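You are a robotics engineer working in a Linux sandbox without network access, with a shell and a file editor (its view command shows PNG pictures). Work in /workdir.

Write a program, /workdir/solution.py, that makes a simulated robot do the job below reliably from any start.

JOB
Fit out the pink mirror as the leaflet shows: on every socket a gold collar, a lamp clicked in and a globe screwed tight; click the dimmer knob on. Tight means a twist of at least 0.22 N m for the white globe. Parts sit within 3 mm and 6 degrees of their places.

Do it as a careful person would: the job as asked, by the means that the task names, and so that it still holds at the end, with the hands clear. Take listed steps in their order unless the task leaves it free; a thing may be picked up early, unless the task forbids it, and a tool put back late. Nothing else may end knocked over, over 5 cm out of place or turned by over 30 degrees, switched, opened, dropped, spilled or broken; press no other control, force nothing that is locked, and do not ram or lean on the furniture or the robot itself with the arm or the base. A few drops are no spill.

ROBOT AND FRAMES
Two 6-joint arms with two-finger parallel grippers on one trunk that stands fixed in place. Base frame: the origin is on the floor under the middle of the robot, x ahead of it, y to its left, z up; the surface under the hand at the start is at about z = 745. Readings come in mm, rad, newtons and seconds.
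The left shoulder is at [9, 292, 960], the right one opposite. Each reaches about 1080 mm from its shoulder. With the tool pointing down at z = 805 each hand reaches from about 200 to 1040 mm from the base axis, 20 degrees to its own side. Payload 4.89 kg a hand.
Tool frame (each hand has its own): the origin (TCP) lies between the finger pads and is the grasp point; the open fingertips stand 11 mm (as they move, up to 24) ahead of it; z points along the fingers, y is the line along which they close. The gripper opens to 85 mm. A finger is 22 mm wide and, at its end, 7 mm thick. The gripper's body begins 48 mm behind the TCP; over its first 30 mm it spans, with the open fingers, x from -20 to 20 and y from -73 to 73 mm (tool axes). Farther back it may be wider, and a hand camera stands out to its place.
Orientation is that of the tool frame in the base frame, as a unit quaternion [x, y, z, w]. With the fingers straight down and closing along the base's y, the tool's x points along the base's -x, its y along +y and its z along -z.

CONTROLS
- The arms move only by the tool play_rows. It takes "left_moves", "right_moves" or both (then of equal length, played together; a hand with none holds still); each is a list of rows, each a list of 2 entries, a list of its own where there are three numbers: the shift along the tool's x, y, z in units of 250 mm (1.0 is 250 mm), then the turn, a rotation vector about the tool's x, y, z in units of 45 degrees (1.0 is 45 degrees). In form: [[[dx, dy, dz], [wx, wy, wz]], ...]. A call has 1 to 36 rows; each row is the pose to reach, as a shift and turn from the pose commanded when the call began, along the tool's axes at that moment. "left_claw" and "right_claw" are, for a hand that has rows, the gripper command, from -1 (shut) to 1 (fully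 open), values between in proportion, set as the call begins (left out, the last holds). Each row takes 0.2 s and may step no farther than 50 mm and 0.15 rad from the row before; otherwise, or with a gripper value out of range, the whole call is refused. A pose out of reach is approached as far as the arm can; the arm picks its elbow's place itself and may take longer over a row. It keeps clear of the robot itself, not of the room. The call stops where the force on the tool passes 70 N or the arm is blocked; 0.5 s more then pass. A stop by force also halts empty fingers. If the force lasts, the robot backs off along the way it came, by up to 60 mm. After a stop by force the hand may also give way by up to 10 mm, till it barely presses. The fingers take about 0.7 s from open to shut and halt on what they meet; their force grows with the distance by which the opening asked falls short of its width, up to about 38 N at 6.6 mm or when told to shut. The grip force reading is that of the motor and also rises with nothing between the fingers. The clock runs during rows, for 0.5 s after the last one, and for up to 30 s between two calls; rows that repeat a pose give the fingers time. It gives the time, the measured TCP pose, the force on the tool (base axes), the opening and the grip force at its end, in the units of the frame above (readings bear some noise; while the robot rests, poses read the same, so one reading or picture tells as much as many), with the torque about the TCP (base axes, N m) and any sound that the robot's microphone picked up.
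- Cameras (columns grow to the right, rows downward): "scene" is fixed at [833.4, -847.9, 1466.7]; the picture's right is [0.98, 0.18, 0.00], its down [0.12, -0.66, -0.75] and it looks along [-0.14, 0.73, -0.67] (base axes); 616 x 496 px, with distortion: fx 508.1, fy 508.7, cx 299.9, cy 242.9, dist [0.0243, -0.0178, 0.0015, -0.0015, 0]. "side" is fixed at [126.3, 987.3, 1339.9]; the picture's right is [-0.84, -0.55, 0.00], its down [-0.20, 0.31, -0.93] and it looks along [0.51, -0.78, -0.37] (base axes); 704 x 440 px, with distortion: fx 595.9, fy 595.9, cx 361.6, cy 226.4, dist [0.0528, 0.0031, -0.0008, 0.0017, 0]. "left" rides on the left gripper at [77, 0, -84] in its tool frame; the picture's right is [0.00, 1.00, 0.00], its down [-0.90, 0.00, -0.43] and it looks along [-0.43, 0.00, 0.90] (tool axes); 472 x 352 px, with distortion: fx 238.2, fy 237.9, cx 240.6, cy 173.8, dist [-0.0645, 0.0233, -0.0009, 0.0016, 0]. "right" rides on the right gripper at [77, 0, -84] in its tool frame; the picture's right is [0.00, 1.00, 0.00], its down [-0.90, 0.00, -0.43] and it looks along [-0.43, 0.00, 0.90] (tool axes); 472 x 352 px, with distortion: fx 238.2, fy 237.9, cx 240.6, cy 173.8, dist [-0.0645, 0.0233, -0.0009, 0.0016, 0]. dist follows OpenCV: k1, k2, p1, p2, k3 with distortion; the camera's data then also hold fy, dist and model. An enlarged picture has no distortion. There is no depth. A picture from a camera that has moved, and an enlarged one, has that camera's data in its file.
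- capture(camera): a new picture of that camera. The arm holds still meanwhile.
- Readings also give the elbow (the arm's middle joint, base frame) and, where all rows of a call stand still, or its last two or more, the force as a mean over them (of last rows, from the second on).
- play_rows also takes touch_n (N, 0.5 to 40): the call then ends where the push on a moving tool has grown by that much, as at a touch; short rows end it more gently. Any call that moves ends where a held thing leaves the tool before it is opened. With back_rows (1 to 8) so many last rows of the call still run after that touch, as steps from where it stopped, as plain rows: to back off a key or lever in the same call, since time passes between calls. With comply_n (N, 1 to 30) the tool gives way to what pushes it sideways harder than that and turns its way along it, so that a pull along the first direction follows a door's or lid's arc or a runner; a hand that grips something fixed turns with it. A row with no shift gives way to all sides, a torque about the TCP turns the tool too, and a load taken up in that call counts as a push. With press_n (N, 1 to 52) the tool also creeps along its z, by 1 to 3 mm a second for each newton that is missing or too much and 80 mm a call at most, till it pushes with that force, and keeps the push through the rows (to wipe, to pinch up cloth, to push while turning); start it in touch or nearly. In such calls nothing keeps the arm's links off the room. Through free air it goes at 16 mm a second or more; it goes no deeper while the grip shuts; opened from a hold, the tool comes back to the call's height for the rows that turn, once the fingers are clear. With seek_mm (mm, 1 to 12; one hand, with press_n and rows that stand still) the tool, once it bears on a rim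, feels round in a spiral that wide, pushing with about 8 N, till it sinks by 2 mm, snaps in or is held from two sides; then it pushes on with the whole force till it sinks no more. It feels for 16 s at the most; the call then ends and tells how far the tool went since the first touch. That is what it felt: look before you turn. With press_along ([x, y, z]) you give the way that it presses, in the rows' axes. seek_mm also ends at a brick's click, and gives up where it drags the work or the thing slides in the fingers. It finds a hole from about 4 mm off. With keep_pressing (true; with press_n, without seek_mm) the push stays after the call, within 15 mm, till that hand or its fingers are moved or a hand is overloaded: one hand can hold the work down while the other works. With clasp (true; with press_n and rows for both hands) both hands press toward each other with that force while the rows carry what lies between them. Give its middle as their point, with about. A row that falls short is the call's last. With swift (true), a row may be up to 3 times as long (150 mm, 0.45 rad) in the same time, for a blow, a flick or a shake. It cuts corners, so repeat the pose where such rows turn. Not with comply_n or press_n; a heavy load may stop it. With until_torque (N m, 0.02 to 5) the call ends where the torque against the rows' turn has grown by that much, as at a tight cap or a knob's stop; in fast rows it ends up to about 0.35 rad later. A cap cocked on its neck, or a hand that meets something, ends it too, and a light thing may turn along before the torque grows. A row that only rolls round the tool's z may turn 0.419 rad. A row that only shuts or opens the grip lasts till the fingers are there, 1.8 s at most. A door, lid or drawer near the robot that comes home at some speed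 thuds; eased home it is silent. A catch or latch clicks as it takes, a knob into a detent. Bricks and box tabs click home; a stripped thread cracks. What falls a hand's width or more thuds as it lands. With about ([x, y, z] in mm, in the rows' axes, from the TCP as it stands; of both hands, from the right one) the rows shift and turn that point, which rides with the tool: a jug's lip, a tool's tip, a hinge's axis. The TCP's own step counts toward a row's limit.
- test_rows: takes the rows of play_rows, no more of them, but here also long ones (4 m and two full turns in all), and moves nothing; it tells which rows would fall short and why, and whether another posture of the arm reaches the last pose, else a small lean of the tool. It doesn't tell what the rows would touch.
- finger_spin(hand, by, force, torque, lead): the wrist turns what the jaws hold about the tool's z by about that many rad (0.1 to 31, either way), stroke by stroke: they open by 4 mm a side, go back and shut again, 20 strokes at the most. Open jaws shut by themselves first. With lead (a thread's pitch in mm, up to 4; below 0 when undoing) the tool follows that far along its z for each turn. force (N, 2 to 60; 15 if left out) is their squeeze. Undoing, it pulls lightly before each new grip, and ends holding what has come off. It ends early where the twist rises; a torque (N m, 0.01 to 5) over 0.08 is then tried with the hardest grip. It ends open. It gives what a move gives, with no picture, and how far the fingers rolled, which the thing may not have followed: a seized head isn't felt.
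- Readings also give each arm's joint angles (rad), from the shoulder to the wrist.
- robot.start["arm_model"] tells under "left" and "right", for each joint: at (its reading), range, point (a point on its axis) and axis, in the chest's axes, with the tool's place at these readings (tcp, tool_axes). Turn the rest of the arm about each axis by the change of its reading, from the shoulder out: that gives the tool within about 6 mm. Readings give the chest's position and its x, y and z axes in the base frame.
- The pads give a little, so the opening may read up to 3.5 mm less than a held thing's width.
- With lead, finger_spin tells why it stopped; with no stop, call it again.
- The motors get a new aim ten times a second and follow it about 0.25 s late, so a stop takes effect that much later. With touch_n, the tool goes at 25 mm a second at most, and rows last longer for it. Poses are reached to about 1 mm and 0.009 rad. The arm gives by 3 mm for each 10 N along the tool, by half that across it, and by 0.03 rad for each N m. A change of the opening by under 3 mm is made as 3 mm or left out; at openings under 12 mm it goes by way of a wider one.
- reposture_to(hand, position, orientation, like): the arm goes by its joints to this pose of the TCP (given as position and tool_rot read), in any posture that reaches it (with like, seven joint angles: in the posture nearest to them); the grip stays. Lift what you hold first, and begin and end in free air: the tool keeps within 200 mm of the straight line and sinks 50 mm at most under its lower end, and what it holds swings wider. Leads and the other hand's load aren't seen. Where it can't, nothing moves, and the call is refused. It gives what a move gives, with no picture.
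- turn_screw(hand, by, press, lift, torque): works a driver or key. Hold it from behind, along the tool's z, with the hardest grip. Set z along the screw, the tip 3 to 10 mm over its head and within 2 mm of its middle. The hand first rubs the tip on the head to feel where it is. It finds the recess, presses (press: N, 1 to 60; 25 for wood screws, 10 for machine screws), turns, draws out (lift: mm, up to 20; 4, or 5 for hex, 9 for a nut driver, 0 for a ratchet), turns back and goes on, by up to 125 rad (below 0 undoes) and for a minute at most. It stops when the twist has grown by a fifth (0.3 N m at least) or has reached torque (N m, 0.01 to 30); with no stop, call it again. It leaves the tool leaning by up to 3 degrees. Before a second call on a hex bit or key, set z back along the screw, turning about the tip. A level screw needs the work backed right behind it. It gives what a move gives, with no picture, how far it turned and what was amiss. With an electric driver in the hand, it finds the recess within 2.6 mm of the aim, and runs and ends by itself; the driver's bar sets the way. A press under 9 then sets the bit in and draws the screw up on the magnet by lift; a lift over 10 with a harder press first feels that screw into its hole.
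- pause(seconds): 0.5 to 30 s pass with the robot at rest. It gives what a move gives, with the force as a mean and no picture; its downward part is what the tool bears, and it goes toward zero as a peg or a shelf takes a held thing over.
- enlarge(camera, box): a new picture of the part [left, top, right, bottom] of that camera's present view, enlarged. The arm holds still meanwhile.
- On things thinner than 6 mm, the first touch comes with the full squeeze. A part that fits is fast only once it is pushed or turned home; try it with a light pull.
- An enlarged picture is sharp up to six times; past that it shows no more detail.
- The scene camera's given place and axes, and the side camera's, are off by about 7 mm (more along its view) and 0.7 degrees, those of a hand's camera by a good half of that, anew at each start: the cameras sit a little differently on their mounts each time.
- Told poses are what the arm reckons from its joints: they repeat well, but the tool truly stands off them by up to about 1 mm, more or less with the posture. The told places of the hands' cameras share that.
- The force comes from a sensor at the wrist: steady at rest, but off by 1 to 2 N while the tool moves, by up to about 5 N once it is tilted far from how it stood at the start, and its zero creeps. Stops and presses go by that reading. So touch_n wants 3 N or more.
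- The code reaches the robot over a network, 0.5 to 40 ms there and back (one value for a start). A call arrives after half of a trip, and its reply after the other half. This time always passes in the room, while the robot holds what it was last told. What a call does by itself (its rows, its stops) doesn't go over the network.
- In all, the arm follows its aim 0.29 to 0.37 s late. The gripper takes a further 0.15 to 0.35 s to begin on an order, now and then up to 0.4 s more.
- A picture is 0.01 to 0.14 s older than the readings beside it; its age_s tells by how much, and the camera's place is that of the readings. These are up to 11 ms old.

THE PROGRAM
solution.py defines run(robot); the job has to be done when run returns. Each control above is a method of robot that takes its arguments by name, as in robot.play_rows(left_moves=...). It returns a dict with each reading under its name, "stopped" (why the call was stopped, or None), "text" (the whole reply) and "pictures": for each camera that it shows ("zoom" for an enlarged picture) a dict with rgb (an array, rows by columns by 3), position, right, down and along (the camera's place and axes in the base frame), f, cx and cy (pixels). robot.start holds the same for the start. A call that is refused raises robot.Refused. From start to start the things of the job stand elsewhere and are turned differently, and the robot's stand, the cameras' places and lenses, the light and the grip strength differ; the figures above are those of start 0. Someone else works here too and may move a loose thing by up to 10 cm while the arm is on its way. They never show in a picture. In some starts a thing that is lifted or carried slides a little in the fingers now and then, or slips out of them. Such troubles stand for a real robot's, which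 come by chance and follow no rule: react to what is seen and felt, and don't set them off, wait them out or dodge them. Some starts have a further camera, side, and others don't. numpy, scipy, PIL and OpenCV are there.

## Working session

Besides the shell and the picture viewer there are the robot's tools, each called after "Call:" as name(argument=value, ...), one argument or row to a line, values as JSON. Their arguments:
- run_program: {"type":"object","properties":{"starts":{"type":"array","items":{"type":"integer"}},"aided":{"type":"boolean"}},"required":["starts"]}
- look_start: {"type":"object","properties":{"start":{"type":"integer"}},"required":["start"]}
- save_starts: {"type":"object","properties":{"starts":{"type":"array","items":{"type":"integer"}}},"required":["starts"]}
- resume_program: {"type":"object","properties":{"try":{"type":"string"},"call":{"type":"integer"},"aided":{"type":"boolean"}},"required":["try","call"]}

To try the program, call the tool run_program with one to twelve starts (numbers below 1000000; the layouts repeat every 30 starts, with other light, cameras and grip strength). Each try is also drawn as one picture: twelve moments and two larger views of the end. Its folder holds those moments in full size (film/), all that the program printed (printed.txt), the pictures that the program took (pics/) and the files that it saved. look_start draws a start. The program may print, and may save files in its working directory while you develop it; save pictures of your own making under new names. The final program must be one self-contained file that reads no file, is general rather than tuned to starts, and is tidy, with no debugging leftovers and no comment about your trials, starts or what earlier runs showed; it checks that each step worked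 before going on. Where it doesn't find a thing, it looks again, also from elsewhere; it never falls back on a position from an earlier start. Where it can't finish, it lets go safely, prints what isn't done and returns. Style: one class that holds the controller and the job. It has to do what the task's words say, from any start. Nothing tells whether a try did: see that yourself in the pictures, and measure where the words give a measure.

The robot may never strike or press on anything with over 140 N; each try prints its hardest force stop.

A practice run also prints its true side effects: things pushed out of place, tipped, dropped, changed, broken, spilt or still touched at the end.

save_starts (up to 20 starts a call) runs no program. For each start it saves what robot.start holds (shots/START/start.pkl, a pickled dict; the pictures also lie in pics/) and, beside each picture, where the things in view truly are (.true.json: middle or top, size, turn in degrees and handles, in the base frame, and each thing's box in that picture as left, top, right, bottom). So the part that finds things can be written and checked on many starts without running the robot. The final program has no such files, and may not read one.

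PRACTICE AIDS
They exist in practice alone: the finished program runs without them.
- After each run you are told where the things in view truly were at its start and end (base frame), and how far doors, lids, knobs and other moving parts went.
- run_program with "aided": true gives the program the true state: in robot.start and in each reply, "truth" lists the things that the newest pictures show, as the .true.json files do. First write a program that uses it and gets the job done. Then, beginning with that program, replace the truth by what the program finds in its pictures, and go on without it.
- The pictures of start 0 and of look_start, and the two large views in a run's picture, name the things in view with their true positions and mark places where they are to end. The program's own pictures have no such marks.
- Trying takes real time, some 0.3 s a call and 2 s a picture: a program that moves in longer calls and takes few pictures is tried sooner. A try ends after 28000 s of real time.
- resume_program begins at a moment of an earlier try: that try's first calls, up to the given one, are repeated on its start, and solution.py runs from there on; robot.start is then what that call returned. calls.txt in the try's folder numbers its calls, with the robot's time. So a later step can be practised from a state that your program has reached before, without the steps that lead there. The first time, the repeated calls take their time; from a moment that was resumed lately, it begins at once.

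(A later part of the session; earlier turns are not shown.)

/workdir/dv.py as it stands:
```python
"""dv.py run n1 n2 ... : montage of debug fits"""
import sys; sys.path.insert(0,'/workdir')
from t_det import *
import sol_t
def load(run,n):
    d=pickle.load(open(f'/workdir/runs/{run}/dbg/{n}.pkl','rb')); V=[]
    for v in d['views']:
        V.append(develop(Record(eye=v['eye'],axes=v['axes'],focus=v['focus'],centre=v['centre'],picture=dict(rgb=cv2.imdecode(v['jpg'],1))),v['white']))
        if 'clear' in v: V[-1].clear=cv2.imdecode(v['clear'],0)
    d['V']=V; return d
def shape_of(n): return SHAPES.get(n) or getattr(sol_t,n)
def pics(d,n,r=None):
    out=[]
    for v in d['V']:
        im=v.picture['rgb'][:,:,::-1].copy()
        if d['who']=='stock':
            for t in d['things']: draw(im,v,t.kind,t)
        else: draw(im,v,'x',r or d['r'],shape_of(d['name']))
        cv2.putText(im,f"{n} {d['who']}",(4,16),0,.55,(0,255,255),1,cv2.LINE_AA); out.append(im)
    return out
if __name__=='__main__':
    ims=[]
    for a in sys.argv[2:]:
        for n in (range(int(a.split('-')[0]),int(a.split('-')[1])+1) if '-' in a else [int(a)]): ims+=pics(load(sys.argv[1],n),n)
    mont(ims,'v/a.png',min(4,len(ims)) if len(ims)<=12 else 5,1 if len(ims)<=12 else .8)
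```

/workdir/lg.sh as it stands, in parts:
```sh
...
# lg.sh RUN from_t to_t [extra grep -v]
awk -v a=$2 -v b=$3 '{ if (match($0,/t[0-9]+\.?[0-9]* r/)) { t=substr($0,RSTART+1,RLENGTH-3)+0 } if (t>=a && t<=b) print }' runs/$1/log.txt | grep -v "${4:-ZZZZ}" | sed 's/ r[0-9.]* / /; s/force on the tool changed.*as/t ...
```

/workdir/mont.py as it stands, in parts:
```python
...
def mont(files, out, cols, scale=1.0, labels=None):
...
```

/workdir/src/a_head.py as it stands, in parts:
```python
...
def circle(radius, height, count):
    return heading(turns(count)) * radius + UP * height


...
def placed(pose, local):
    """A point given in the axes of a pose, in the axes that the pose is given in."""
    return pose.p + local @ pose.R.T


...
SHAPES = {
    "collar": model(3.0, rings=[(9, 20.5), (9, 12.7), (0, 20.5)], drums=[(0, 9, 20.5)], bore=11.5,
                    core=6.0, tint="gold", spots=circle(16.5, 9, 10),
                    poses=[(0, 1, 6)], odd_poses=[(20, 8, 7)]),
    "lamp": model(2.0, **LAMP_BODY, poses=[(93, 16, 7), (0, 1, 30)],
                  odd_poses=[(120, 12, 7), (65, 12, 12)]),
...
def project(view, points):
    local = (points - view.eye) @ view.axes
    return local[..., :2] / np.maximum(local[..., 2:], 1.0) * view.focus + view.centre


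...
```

Call:
run_program(
  starts=[36],
)

```text
start 36: the program ran to its end; ended at 791 s after 530 calls; force stops 0; side effects: none; picture: runs/016_start36/film.png
truly, at the start (base frame, mm): pink vanity mirror middle [705.0, -90.0, 779.0], turned -90.0 degrees; gold collar middle [830.0, 255.0, 758.0], turned -90.0 degrees; gold collar middle [830.0, 183.0, 758.0], turned -90.0 degrees; gold collar middle [830.0, 111.0, 758.0], turned -90.0 degrees; gold collar middle [899.0, 196.0, 755.0], turned 35.0 degrees; gold collar middle [742.0, 273.0, 758.0], turned -118.0 degrees; gold collar middle [756.0, 111.0, 758.0], turned -90.0 degrees; yellow lamp capsule middle [893.0, 254.0, 758.0], turned -18.0 degrees; white globe middle [810.0, -290.0, 781.0], turned -90.0 degrees; yellow lamp capsule middle [759.0, 209.0, 761.0], turned 41.0 degrees; white globe middle [922.0, -344.0, 766.0], turned -87.0 degrees; yellow lamp capsule middle [753.0, 170.0, 761.0], turned -132.0 degrees; white globe middle [860.0, -491.0, 766.0], turned 168.0 degrees; yellow lamp capsule middle [622.0, 217.0, 761.0], turned -65.0 degrees; white globe middle [725.0, -290.0, 781.0], turned -90.0 degrees; yellow lamp capsule middle [635.0, 263.0, 761.0], turned 2.0 degrees
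truly, at the end (base frame, mm): pink vanity mirror middle [705.0, -90.0, 779.0], turned -90.0 degrees; gold collar middle [626.0, -205.0, 788.0], turned -123.0 degrees; gold collar middle [704.0, 25.0, 788.0], turned -107.0 degrees; gold collar middle [782.0, 24.0, 788.0], turned -103.0 degrees; gold collar middle [627.0, 25.0, 788.0], turned 16.0 degrees; gold collar middle [705.0, -205.0, 788.0], turned -147.0 degrees; gold collar middle [783.0, -206.0, 788.0], turned -103.0 degrees; yellow lamp capsule middle [783.0, 25.0, 814.0], turned 92.0 degrees; white globe middle [810.0, -290.0, 781.0], turned -90.0 degrees; yellow lamp capsule middle [705.0, -205.0, 814.0], turned 90.0 degrees; white globe middle [922.0, -344.0, 766.0], turned -87.0 degrees; yellow lamp capsule middle [705.0, 25.0, 814.0], turned -90.0 degrees; white globe middle [860.0, -491.0, 766.0], turned 168.0 degrees; yellow lamp capsule middle [530.0, 216.0, 752.0], turned -50.0 degrees; white globe middle [725.0, -290.0, 781.0], turned -90.0 degrees; yellow lamp capsule middle [627.0, 25.0, 814.0], turned -90.0 degrees
Mishap: the lamp is not where it was
Mishap: the lamp is not where it was
Mishap: the lamp is not where it was
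Mishap: the lamp is not where it was
Mishap: the lamp is not where it was
Mishap: the lamp is not where it was
Mishap: the lamp is no longer there
Mishap: the lamp is no longer there
Mishap: the lamp is no longer there
Mishap: the lamp is no longer there
Mishap: the lamp is no longer there
Mishap: the lamp is no longer there
Mishap: the lamp is no longer there
Mishap: the lamp is no longer there
Mishap: the lamp is no longer there
Mishap: the lamp is no longer there
Mishap: the lamp is no longer there
Mishap: the lamp is no longer there
Mishap: the lamp is no longer there
Mishap: the lamp is no longer there
Mishap: the lamp is no longer there
Mishap: the lamp is no longer there
Mishap: the lamp is no longer there
Not done: 0 collar(s), 1 lamp(s), 6 globe(s), 1 knob(s) still to fit, 0 globe(s) not tight.
sim 790.8 real 1231 mishaps 23
```

```bash
cd /workdir; for r in 015_start33 016_start36; do grep '^@\|FIT.* pick' runs/$r/log.txt | grep -v 'held\|middle\|install\|DONE' | sed 's/ r[0-9.]* / /; s/  */ /g' | cut -c1-130 | awk '/fit_one lamp/{f=1} f' | head -62; echo; done
```

```text
@t227 fit_one lamp vacant [0, 1, 2, 3, 4, 5] known 6 ck 226.6
@t232 pick lamp [625.1 305.9 783.2] tilt 0 left fit cost -0.3 lean 0 open 26 place 0
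 FIT44 pick lamp q0.67 d[-0.4 0. -0. ] tilt0.1
@t262 fit_one lamp vacant [1, 2, 3, 4, 5] known 5 ck 261.5
@t272 pick lamp [623.5 268.7 760.9] tilt 93 left shift cost 2.8 lean 0 open 48 place None
 FIT50 pick lamp q0.60 d[0.6 2.2 0. ] tilt0.6
@t295 fit_one lamp vacant [1, 2, 3, 4, 5] known 4 ck 294.6
@t299 pick lamp [543.1 379.8 751.1] tilt 94 left pass cost 0.3 lean 0 open 28 place 1
 FIT52 pick lamp q0.51 d[ 0.6 0.3 -0. ] tilt0.2
@t340 fit_one lamp vacant [2, 3, 4, 5] known 3 ck 340.5
@t348 pick lamp [473.2 250.9 750.1] tilt 94 left pass cost 2.1 lean 0 open 28 place 2
 FIT59 pick lamp q0.10 d[-0. 0.1 0. ] tilt0.7
@t353 TROUBLE RuntimeError the lamp is not where it was
@t361 fit_one lamp vacant [2, 3, 4, 5] known 4 ck 361.4
@t366 pick lamp [473.4 250.5 750.6] tilt 93 left pass cost 2.2 lean 0 open 28 place 2
 FIT63 pick lamp q0.09 d[-0.1 0.3 -0. ] tilt0.2
@t371 TROUBLE RuntimeError the lamp is not where it was
@t373 fit_one lamp vacant [2, 3, 4, 5] known 4 ck 373.4
@t383 pick lamp [535.6 282.6 760.5] tilt 94 right shift cost 1.3 lean 0 open 28 place None
 FIT65 pick lamp q0.63 d[-0.1 0.1 -0. ] tilt0.0
@t400 fit_one lamp vacant [2, 3, 4, 5] known 4 ck 400.1
@t410 pick lamp [470.7 323.6 749.7] tilt 95 left pass cost 1.7 lean 0 open 28 place 2
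 FIT67 pick lamp q0.17 d[-0.9 0.4 0. ] tilt1.0
@t414 TROUBLE RuntimeError the lamp is not where it was
@t417 fit_one lamp vacant [2, 3, 4, 5] known 4 ck 416.6
@t423 pick lamp [470.2 324.1 752.9] tilt 106 left pass cost 0.8 lean 12 open 28 place 2
 FIT69 pick lamp q0.09 d[-1.3 -2.9 0. ] tilt0.5
@t428 TROUBLE RuntimeError the lamp is not where it was
@t430 fit_one lamp vacant [2, 3, 4, 5] known 4 ck 430.1
@t436 pick lamp [498.4 112.6 751.3] tilt 89 left shift cost 5.3 lean 0 open 48 place None
 FIT71 pick lamp q0.60 d[0.3 0.4 0. ] tilt1.8
@t453 fit_one lamp vacant [2, 3, 4, 5] known 4 ck 453.3
@t462 pick lamp [472.5 100.6 751.5] tilt 92 right pass cost -0.1 lean 0 open 28 place 2
 FIT73 pick lamp q0.53 d[0.1 0.3 0. ] tilt0.5
@t500 fit_one lamp vacant [3, 4, 5] known 3 ck 499.6
@t505 pick lamp [470.4 323.3 752. ] tilt 94 left pass cost 0.1 lean 0 open 28 place 3
 FIT80 pick lamp q0.12 d[-0.1 1.9 -0. ] tilt1.1
@t511 TROUBLE RuntimeError the lamp is not where it was
@t514 fit_one lamp vacant [3, 4, 5] known 3 ck 513.6
@t519 pick lamp [473.4 251.2 751. ] tilt 95 left pass cost 0.6 lean 0 open 28 place 3
 FIT82 pick lamp q0.08 d[ 0.5 -0. -0. ] tilt0.2
@t523 TROUBLE RuntimeError the lamp is not where it was
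@t525 fit_one lamp vacant [3, 4, 5] known 3 ck 525.0
@t531 pick lamp [627.9 350.7 753.6] tilt 126 left pass cost 2.4 lean 12 open 28 place 3
 FIT84 pick lamp q0.18 d[-0. 0.8 0. ] tilt0.4
@t536 TROUBLE RuntimeError the lamp is not where it was
@t538 fit_one lamp vacant [3, 4, 5] known 3 ck 538.1
@t544 pick lamp [628.3 350.9 753.3] tilt 129 left pass cost 2.6 lean 12 open 28 place 3
 FIT86 pick lamp q0.14 d[-0.4 0.3 0. ] tilt0.5
@t547 TROUBLE RuntimeError the lamp is not where it was
@t550 fit_one lamp vacant [3, 4, 5] known 3 ck 549.8
@t556 pick lamp [627.9 351.1 753.8] tilt 127 left pass cost 2.5 lean 12 open 28 place 3
 FIT88 pick lamp q0.12 d[-0. 0.4 0. ] tilt0.2
@t562 TROUBLE RuntimeError the lamp is not where it was
@t564 fit_one lamp vacant [3, 4, 5] known 3 ck 564.2
@t645 TROUBLE RuntimeError the lamp is no longer there
@t645 fit_one lamp vacant [3, 4, 5] known 3 ck 645.3
@t724 pick lamp [470.7 323.5 750.4] tilt 93 left pass cost 1.6 lean 0 open 28 place 3
 FIT117 pick lamp q0.10 d[-0.2 -0.4 -0. ] tilt0.1
@t730 TROUBLE RuntimeError the lamp is not where it was
@t732 fit_one lamp vacant [3, 4, 5] known 3 ck 732.0
@t751 TROUBLE RuntimeError the lamp is no longer there

@t264 fit_one lamp vacant [0, 1, 2, 3, 4, 5] known 6 ck 264.1
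@t270 pick lamp [521.3 126.2 751.4] tilt 92 left pass cost 0.9 lean 0 open 28 place 1
 FIT46 pick lamp q0.53 d[0.9 0.2 0. ] tilt0.4
@t309 fit_one lamp vacant [0, 2, 3, 4, 5] known 5 ck 309.4
@t319 pick lamp [899.8 255.2 754.6] tilt 119 left pass cost 1.5 lean 12 open 28 place 0
 FIT53 pick lamp q0.39 d[ 0.2 0. -0. ] tilt0.2
@t358 fit_one lamp vacant [2, 3, 4, 5] known 4 ck 357.7
@t367 pick lamp [745.8 174.4 760.1] tilt 93 right pass cost 4.2 lean 0 open 21 place 2
 FIT60 pick lamp q0.58 d[-1.3 0.7 0. ] tilt0.2
@t418 fit_one lamp vacant [3, 4, 5] known 3 ck 418.5
@t422 pick lamp [755.6 217. 759.8] tilt 94 left pass cost 0.2 lean 0 open 28 place 3
 FIT67 pick lamp q0.54 d[-0.6 0.7 0. ] tilt0.1
@t467 fit_one lamp vacant [4, 5] known 2 ck 467.4
@t472 pick lamp [635.7 272. 761.6] tilt 91 right shift cost 1.9 lean 0 open 21 place None
 FIT74 pick lamp q0.65 d[-0. -0.6 0. ] tilt0.0
@t489 fit_one lamp vacant [4, 5] known 2 ck 488.7
@t493 pick lamp [520.4 282.2 751.2] tilt 92 right pass cost 1.4 lean 0 open 28 place 4
 FIT76 pick lamp q0.49 d[0.1 0.1 0. ] tilt0.0
@t532 fit_one lamp vacant [5] known 1 ck 532.2
@t536 pick lamp [615. 212.7 760.5] tilt 94 right shift cost 3.8 lean 0 open 21 place None
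 FIT83 pick lamp q0.63 d[-1.1 0.4 -0. ] tilt0.5
@t556 fit_one lamp vacant [5] known 1 ck 555.9
@t565 pick lamp [523.3 209.2 753.3] tilt 87 left pass cost 3.6 lean 0 open 28 place 5
 FIT85 pick lamp q0.20 d[ 0.9 1.5 -0. ] tilt0.7
@t570 TROUBLE RuntimeError the lamp is not where it was
@t572 fit_one lamp vacant [5] known 1 ck 572.3
@t579 pick lamp [524.7 209.9 750.5] tilt 95 left pass cost 3.8 lean 12 open 28 place 5
 FIT87 pick lamp q0.14 d[-1.5 1.1 -0. ] tilt0.6
@t585 TROUBLE RuntimeError the lamp is not where it was
@t587 fit_one lamp vacant [5] known 1 ck 587.2
@t593 pick lamp [524.8 209.7 750.7] tilt 96 left pass cost 3.7 lean 12 open 28 place 5
 FIT89 pick lamp q0.14 d[-1. 1.3 -0. ] tilt0.5
@t597 TROUBLE RuntimeError the lamp is not where it was
@t600 fit_one lamp vacant [5] known 1 ck 599.8
@t617 pick lamp [524. 209.6 751.4] tilt 91 left pass cost 3.3 lean 0 open 28 place 5
 FIT92 pick lamp q0.19 d[-0. 0.6 -0. ] tilt1.0
@t621 TROUBLE RuntimeError the lamp is not where it was
@t624 fit_one lamp vacant [5] known 3 ck 623.8
@t630 pick lamp [524.7 210. 751.2] tilt 95 left pass cost 3.8 lean 0 open 28 place 5
 FIT94 pick lamp q0.13 d[-1. 1.5 -0. ] tilt0.4
@t636 TROUBLE RuntimeError the lamp is not where it was
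@t639 fit_one lamp vacant [5] known 3 ck 638.6
@t644 pick lamp [524.1 209.8 750.7] tilt 110 left pass cost 1.1 lean 12 open 28 place 5
 FIT96 pick lamp q0.19 d[ 0.9 -1.1 -0. ] tilt2.4
@t648 TROUBLE RuntimeError the lamp is not where it was
@t651 fit_one lamp vacant [5] known 3 ck 650.6
@t660 TROUBLE RuntimeError the lamp is no longer there
@t660 fit_one lamp vacant [5] known 2 ck 660.2
@t664 TROUBLE RuntimeError the lamp is no longer there
@t664 fit_one lamp vacant [5] known 1 ck 664.4
@t672 TROUBLE RuntimeError the lamp is no longer there
@t672 fit_one lamp vacant [5] known 2 ck 672.5
@t677 TROUBLE RuntimeError the lamp is no longer there
@t677 fit_one lamp vacant [5] known 1 ck 676.7
@t688 TROUBLE RuntimeError the lamp is no longer there
@t691 fit_one lamp vacant [5] known 2 ck 690.8
@t700 TROUBLE RuntimeError the lamp is no longer there
@t700 fit_one lamp vacant [5] known 1 ck 699.7
@t707 TROUBLE RuntimeError the lamp is no longer there
@t707 fit_one lamp vacant [5] known 2 ck 707.2
@t711 TROUBLE RuntimeError the lamp is no longer there
@t711 fit_one lamp vacant [5] known 1 ck 711.4
```

```bash
cd /workdir; python3 dv.py 015_start33 58 59 67 83 84 88 70 49 && cp v/a.png v/b.png; grep STOCK runs/016_start36/log.txt | tail -22 | cut -c1-150; python3 dv.py 016_start36 84 85 87 90 97 98 99 100
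```

```text
  STOCK100 g[ 724 -289  785] 0 q0.88
  STOCK101 g[ 809 -289  785] 0 q0.87
  STOCK102 h[674 112 764] 0 q0.70; l[814  60 761] 93 q0.52; k[786  28 793] 28 q0.42; l[715  50 784] 0 q0.40
  STOCK103 
  STOCK104 h[674 112 764] 0 q0.69
  STOCK105 h[612 112 764] 0 q0.50; l[709  53 784] 0 q0.43; l[620  53 784] 0 q0.42
  STOCK106 h[674 112 764] 0 q0.57
  STOCK107 h[674 112 764] 0 q0.59; h[612 112 764] 0 q0.58
  STOCK108 l[ 713 -220  791] 93 q0.47
  STOCK109 g[ 724 -289  785] 0 q0.88
  STOCK110 h[674 112 764] 0 q0.67; l[802  48 784] 0 q0.44; l[623  63 761] 93 q0.41; l[720  64 761] 93 q0.39; k[786  28 793] 28 q0.34
  STOCK111 h[612 112 764] 0 q0.69; h[674 112 764] 0 q0.63
  STOCK112 h[674 112 764] 0 q0.68
  STOCK113 
  STOCK114 l[707  53 784] 0 q0.45; l[618  52 784] 0 q0.41
  STOCK115 h[674 112 764] 0 q0.62
  STOCK116 h[675 112 764] 0 q0.55; h[612 111 764] 0 q0.50
  STOCK117 l[ 714 -220  791] 93 q0.49; l[ 806 -225  784] 0 q0.43
  STOCK118 g[ 724 -289  785] 0 q0.91
  STOCK119 g[ 809 -289  785] 0 q0.90
  STOCK120 h[674 112 764] 0 q0.69; l[813  60 761] 93 q0.51; l[623  50 784] 0 q0.42; l[719  64 761] 93 q0.38
  STOCK121 
```

View /workdir/v/b.png

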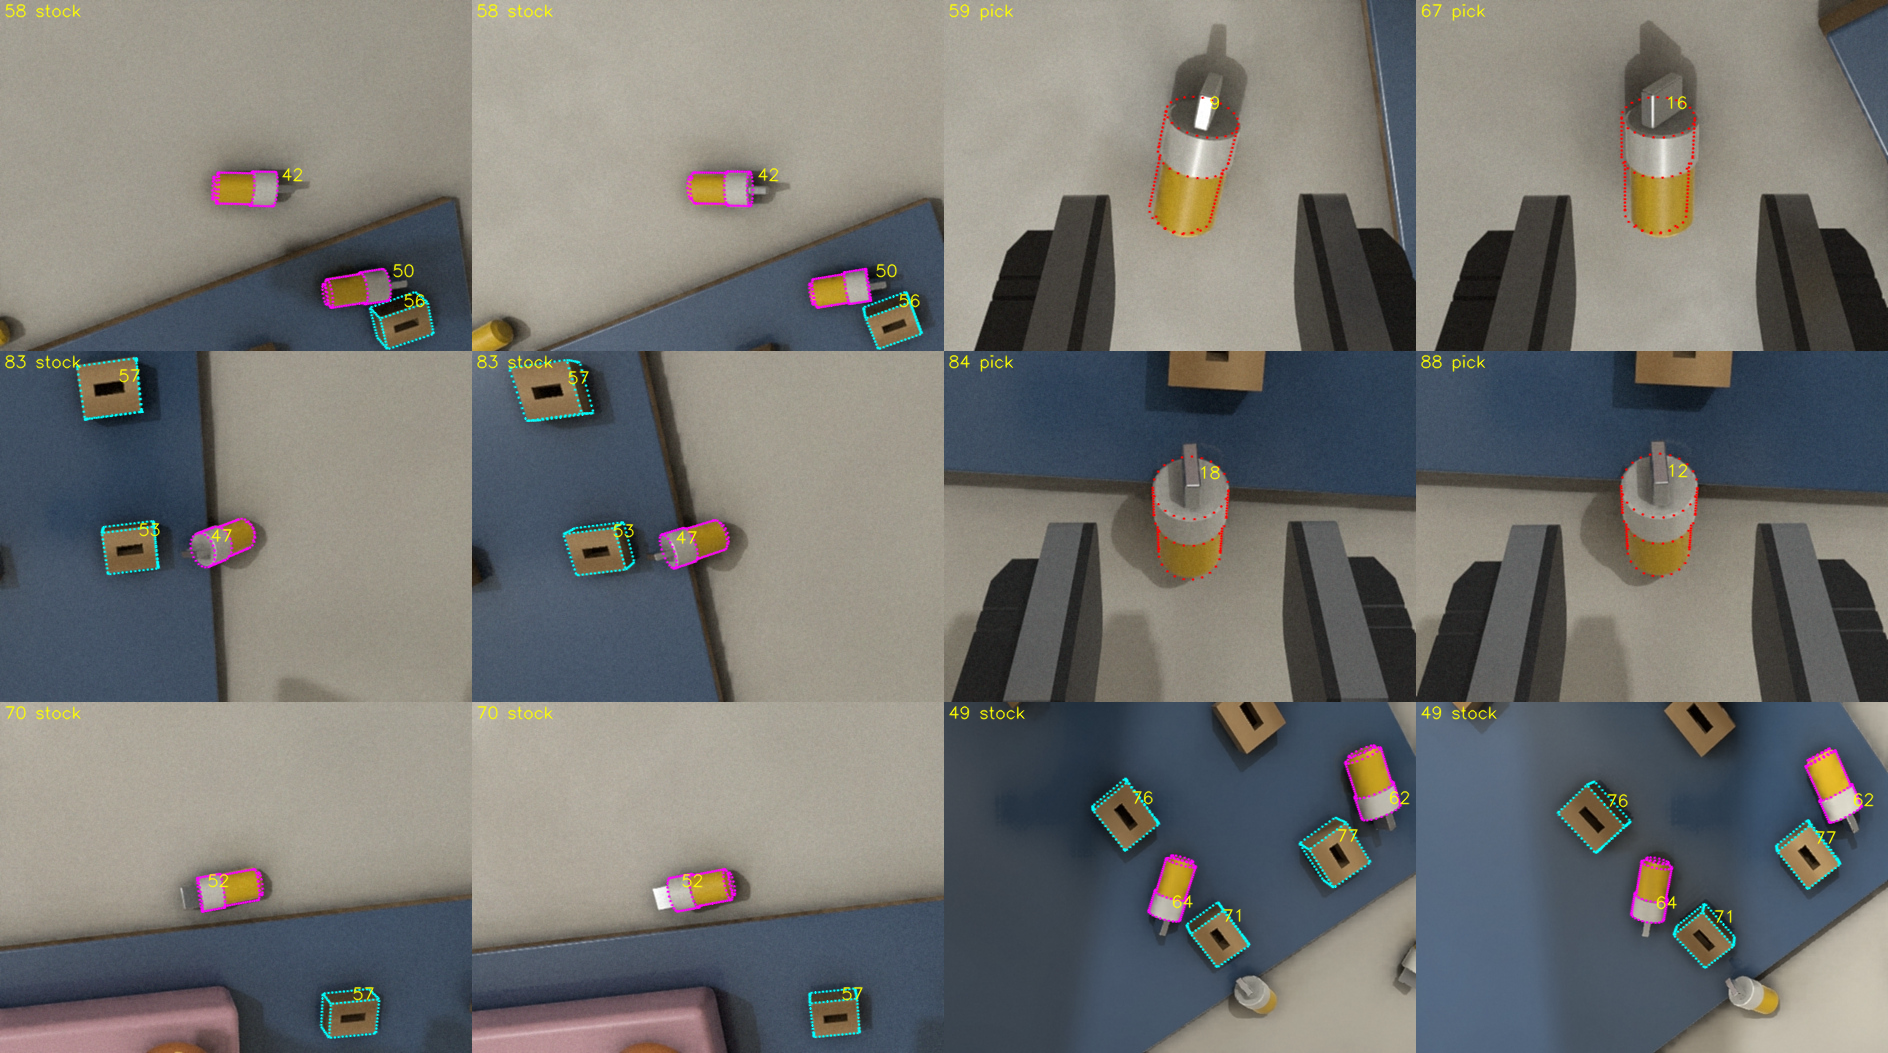

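View /workdir/v/a.png

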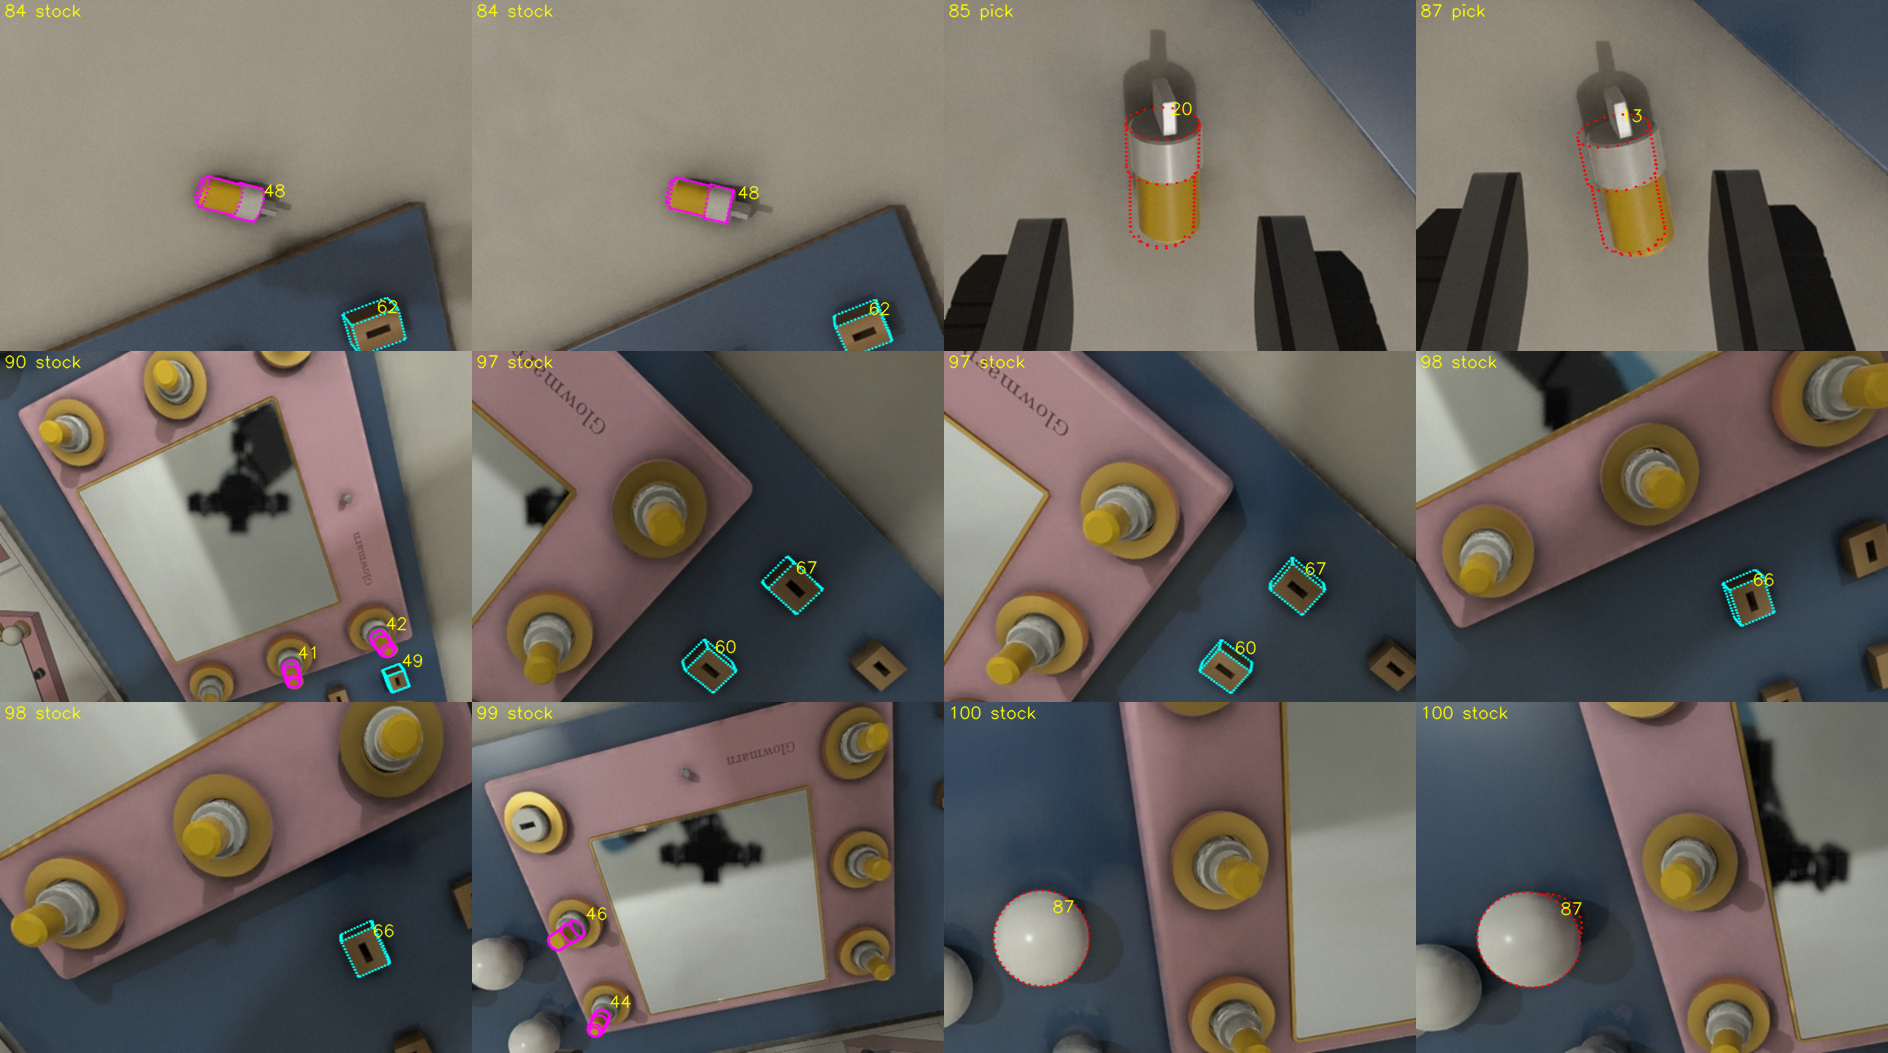

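```bash
cd /workdir; cat > /tmp/t2.py <<'EOF'
import sys; sys.path.insert(0,'/workdir')
from dv import *
ims=[]
for run,n in (('015_start33',59),('015_start33',84),('015_start33',52),('016_start36',87)):
    d=load(run,n); v=d['V'][0]; r=d['r']; im=v.picture['rgb'][:,:,::-1].copy()
    im[v.clear==0]//=3; im[v.tints['yellow']>0,0]=255
    w=pickle.load(open(f'runs/{run}/dbg/{n}.pkl','rb'))['views'][0]['white']
    u=project(v,placed(r,SHAPES['lamp'].spots)).astype(int)
    c=v.picture['rgb'][u[:,1],u[:,0]]/w; print(w,v.picture['rgb'][u[:,1],u[:,0]].tolist(),((c[:,1]-c[:,2])/(c.sum(1)+.1)*100))
    for x in u: cv2.circle(im,tuple(x),2,(0,0,255),-1)
    ims.append(im)
mont(ims,'v/a.png',4,1)
EOF
python3 /tmp/t2.py
```

```text
[169. 164. 151.] [[204, 202, 194], [188, 157, 66], [193, 159, 69]] [-1.4 20.  19.2]
[169. 164. 151.] [[149, 145, 134], [127, 124, 110], [136, 108, 44]] [-0.1  1.2 19.8]
[169. 164. 151.] [[188, 185, 177], [185, 153, 48], [183, 153, 48]] [-1.3 25.2 25.3]
[154.9 147.  132.7] [[161, 155, 144], [161, 127, 33], [161, 127, 33]] [-0.9 27.3 27.3]
```

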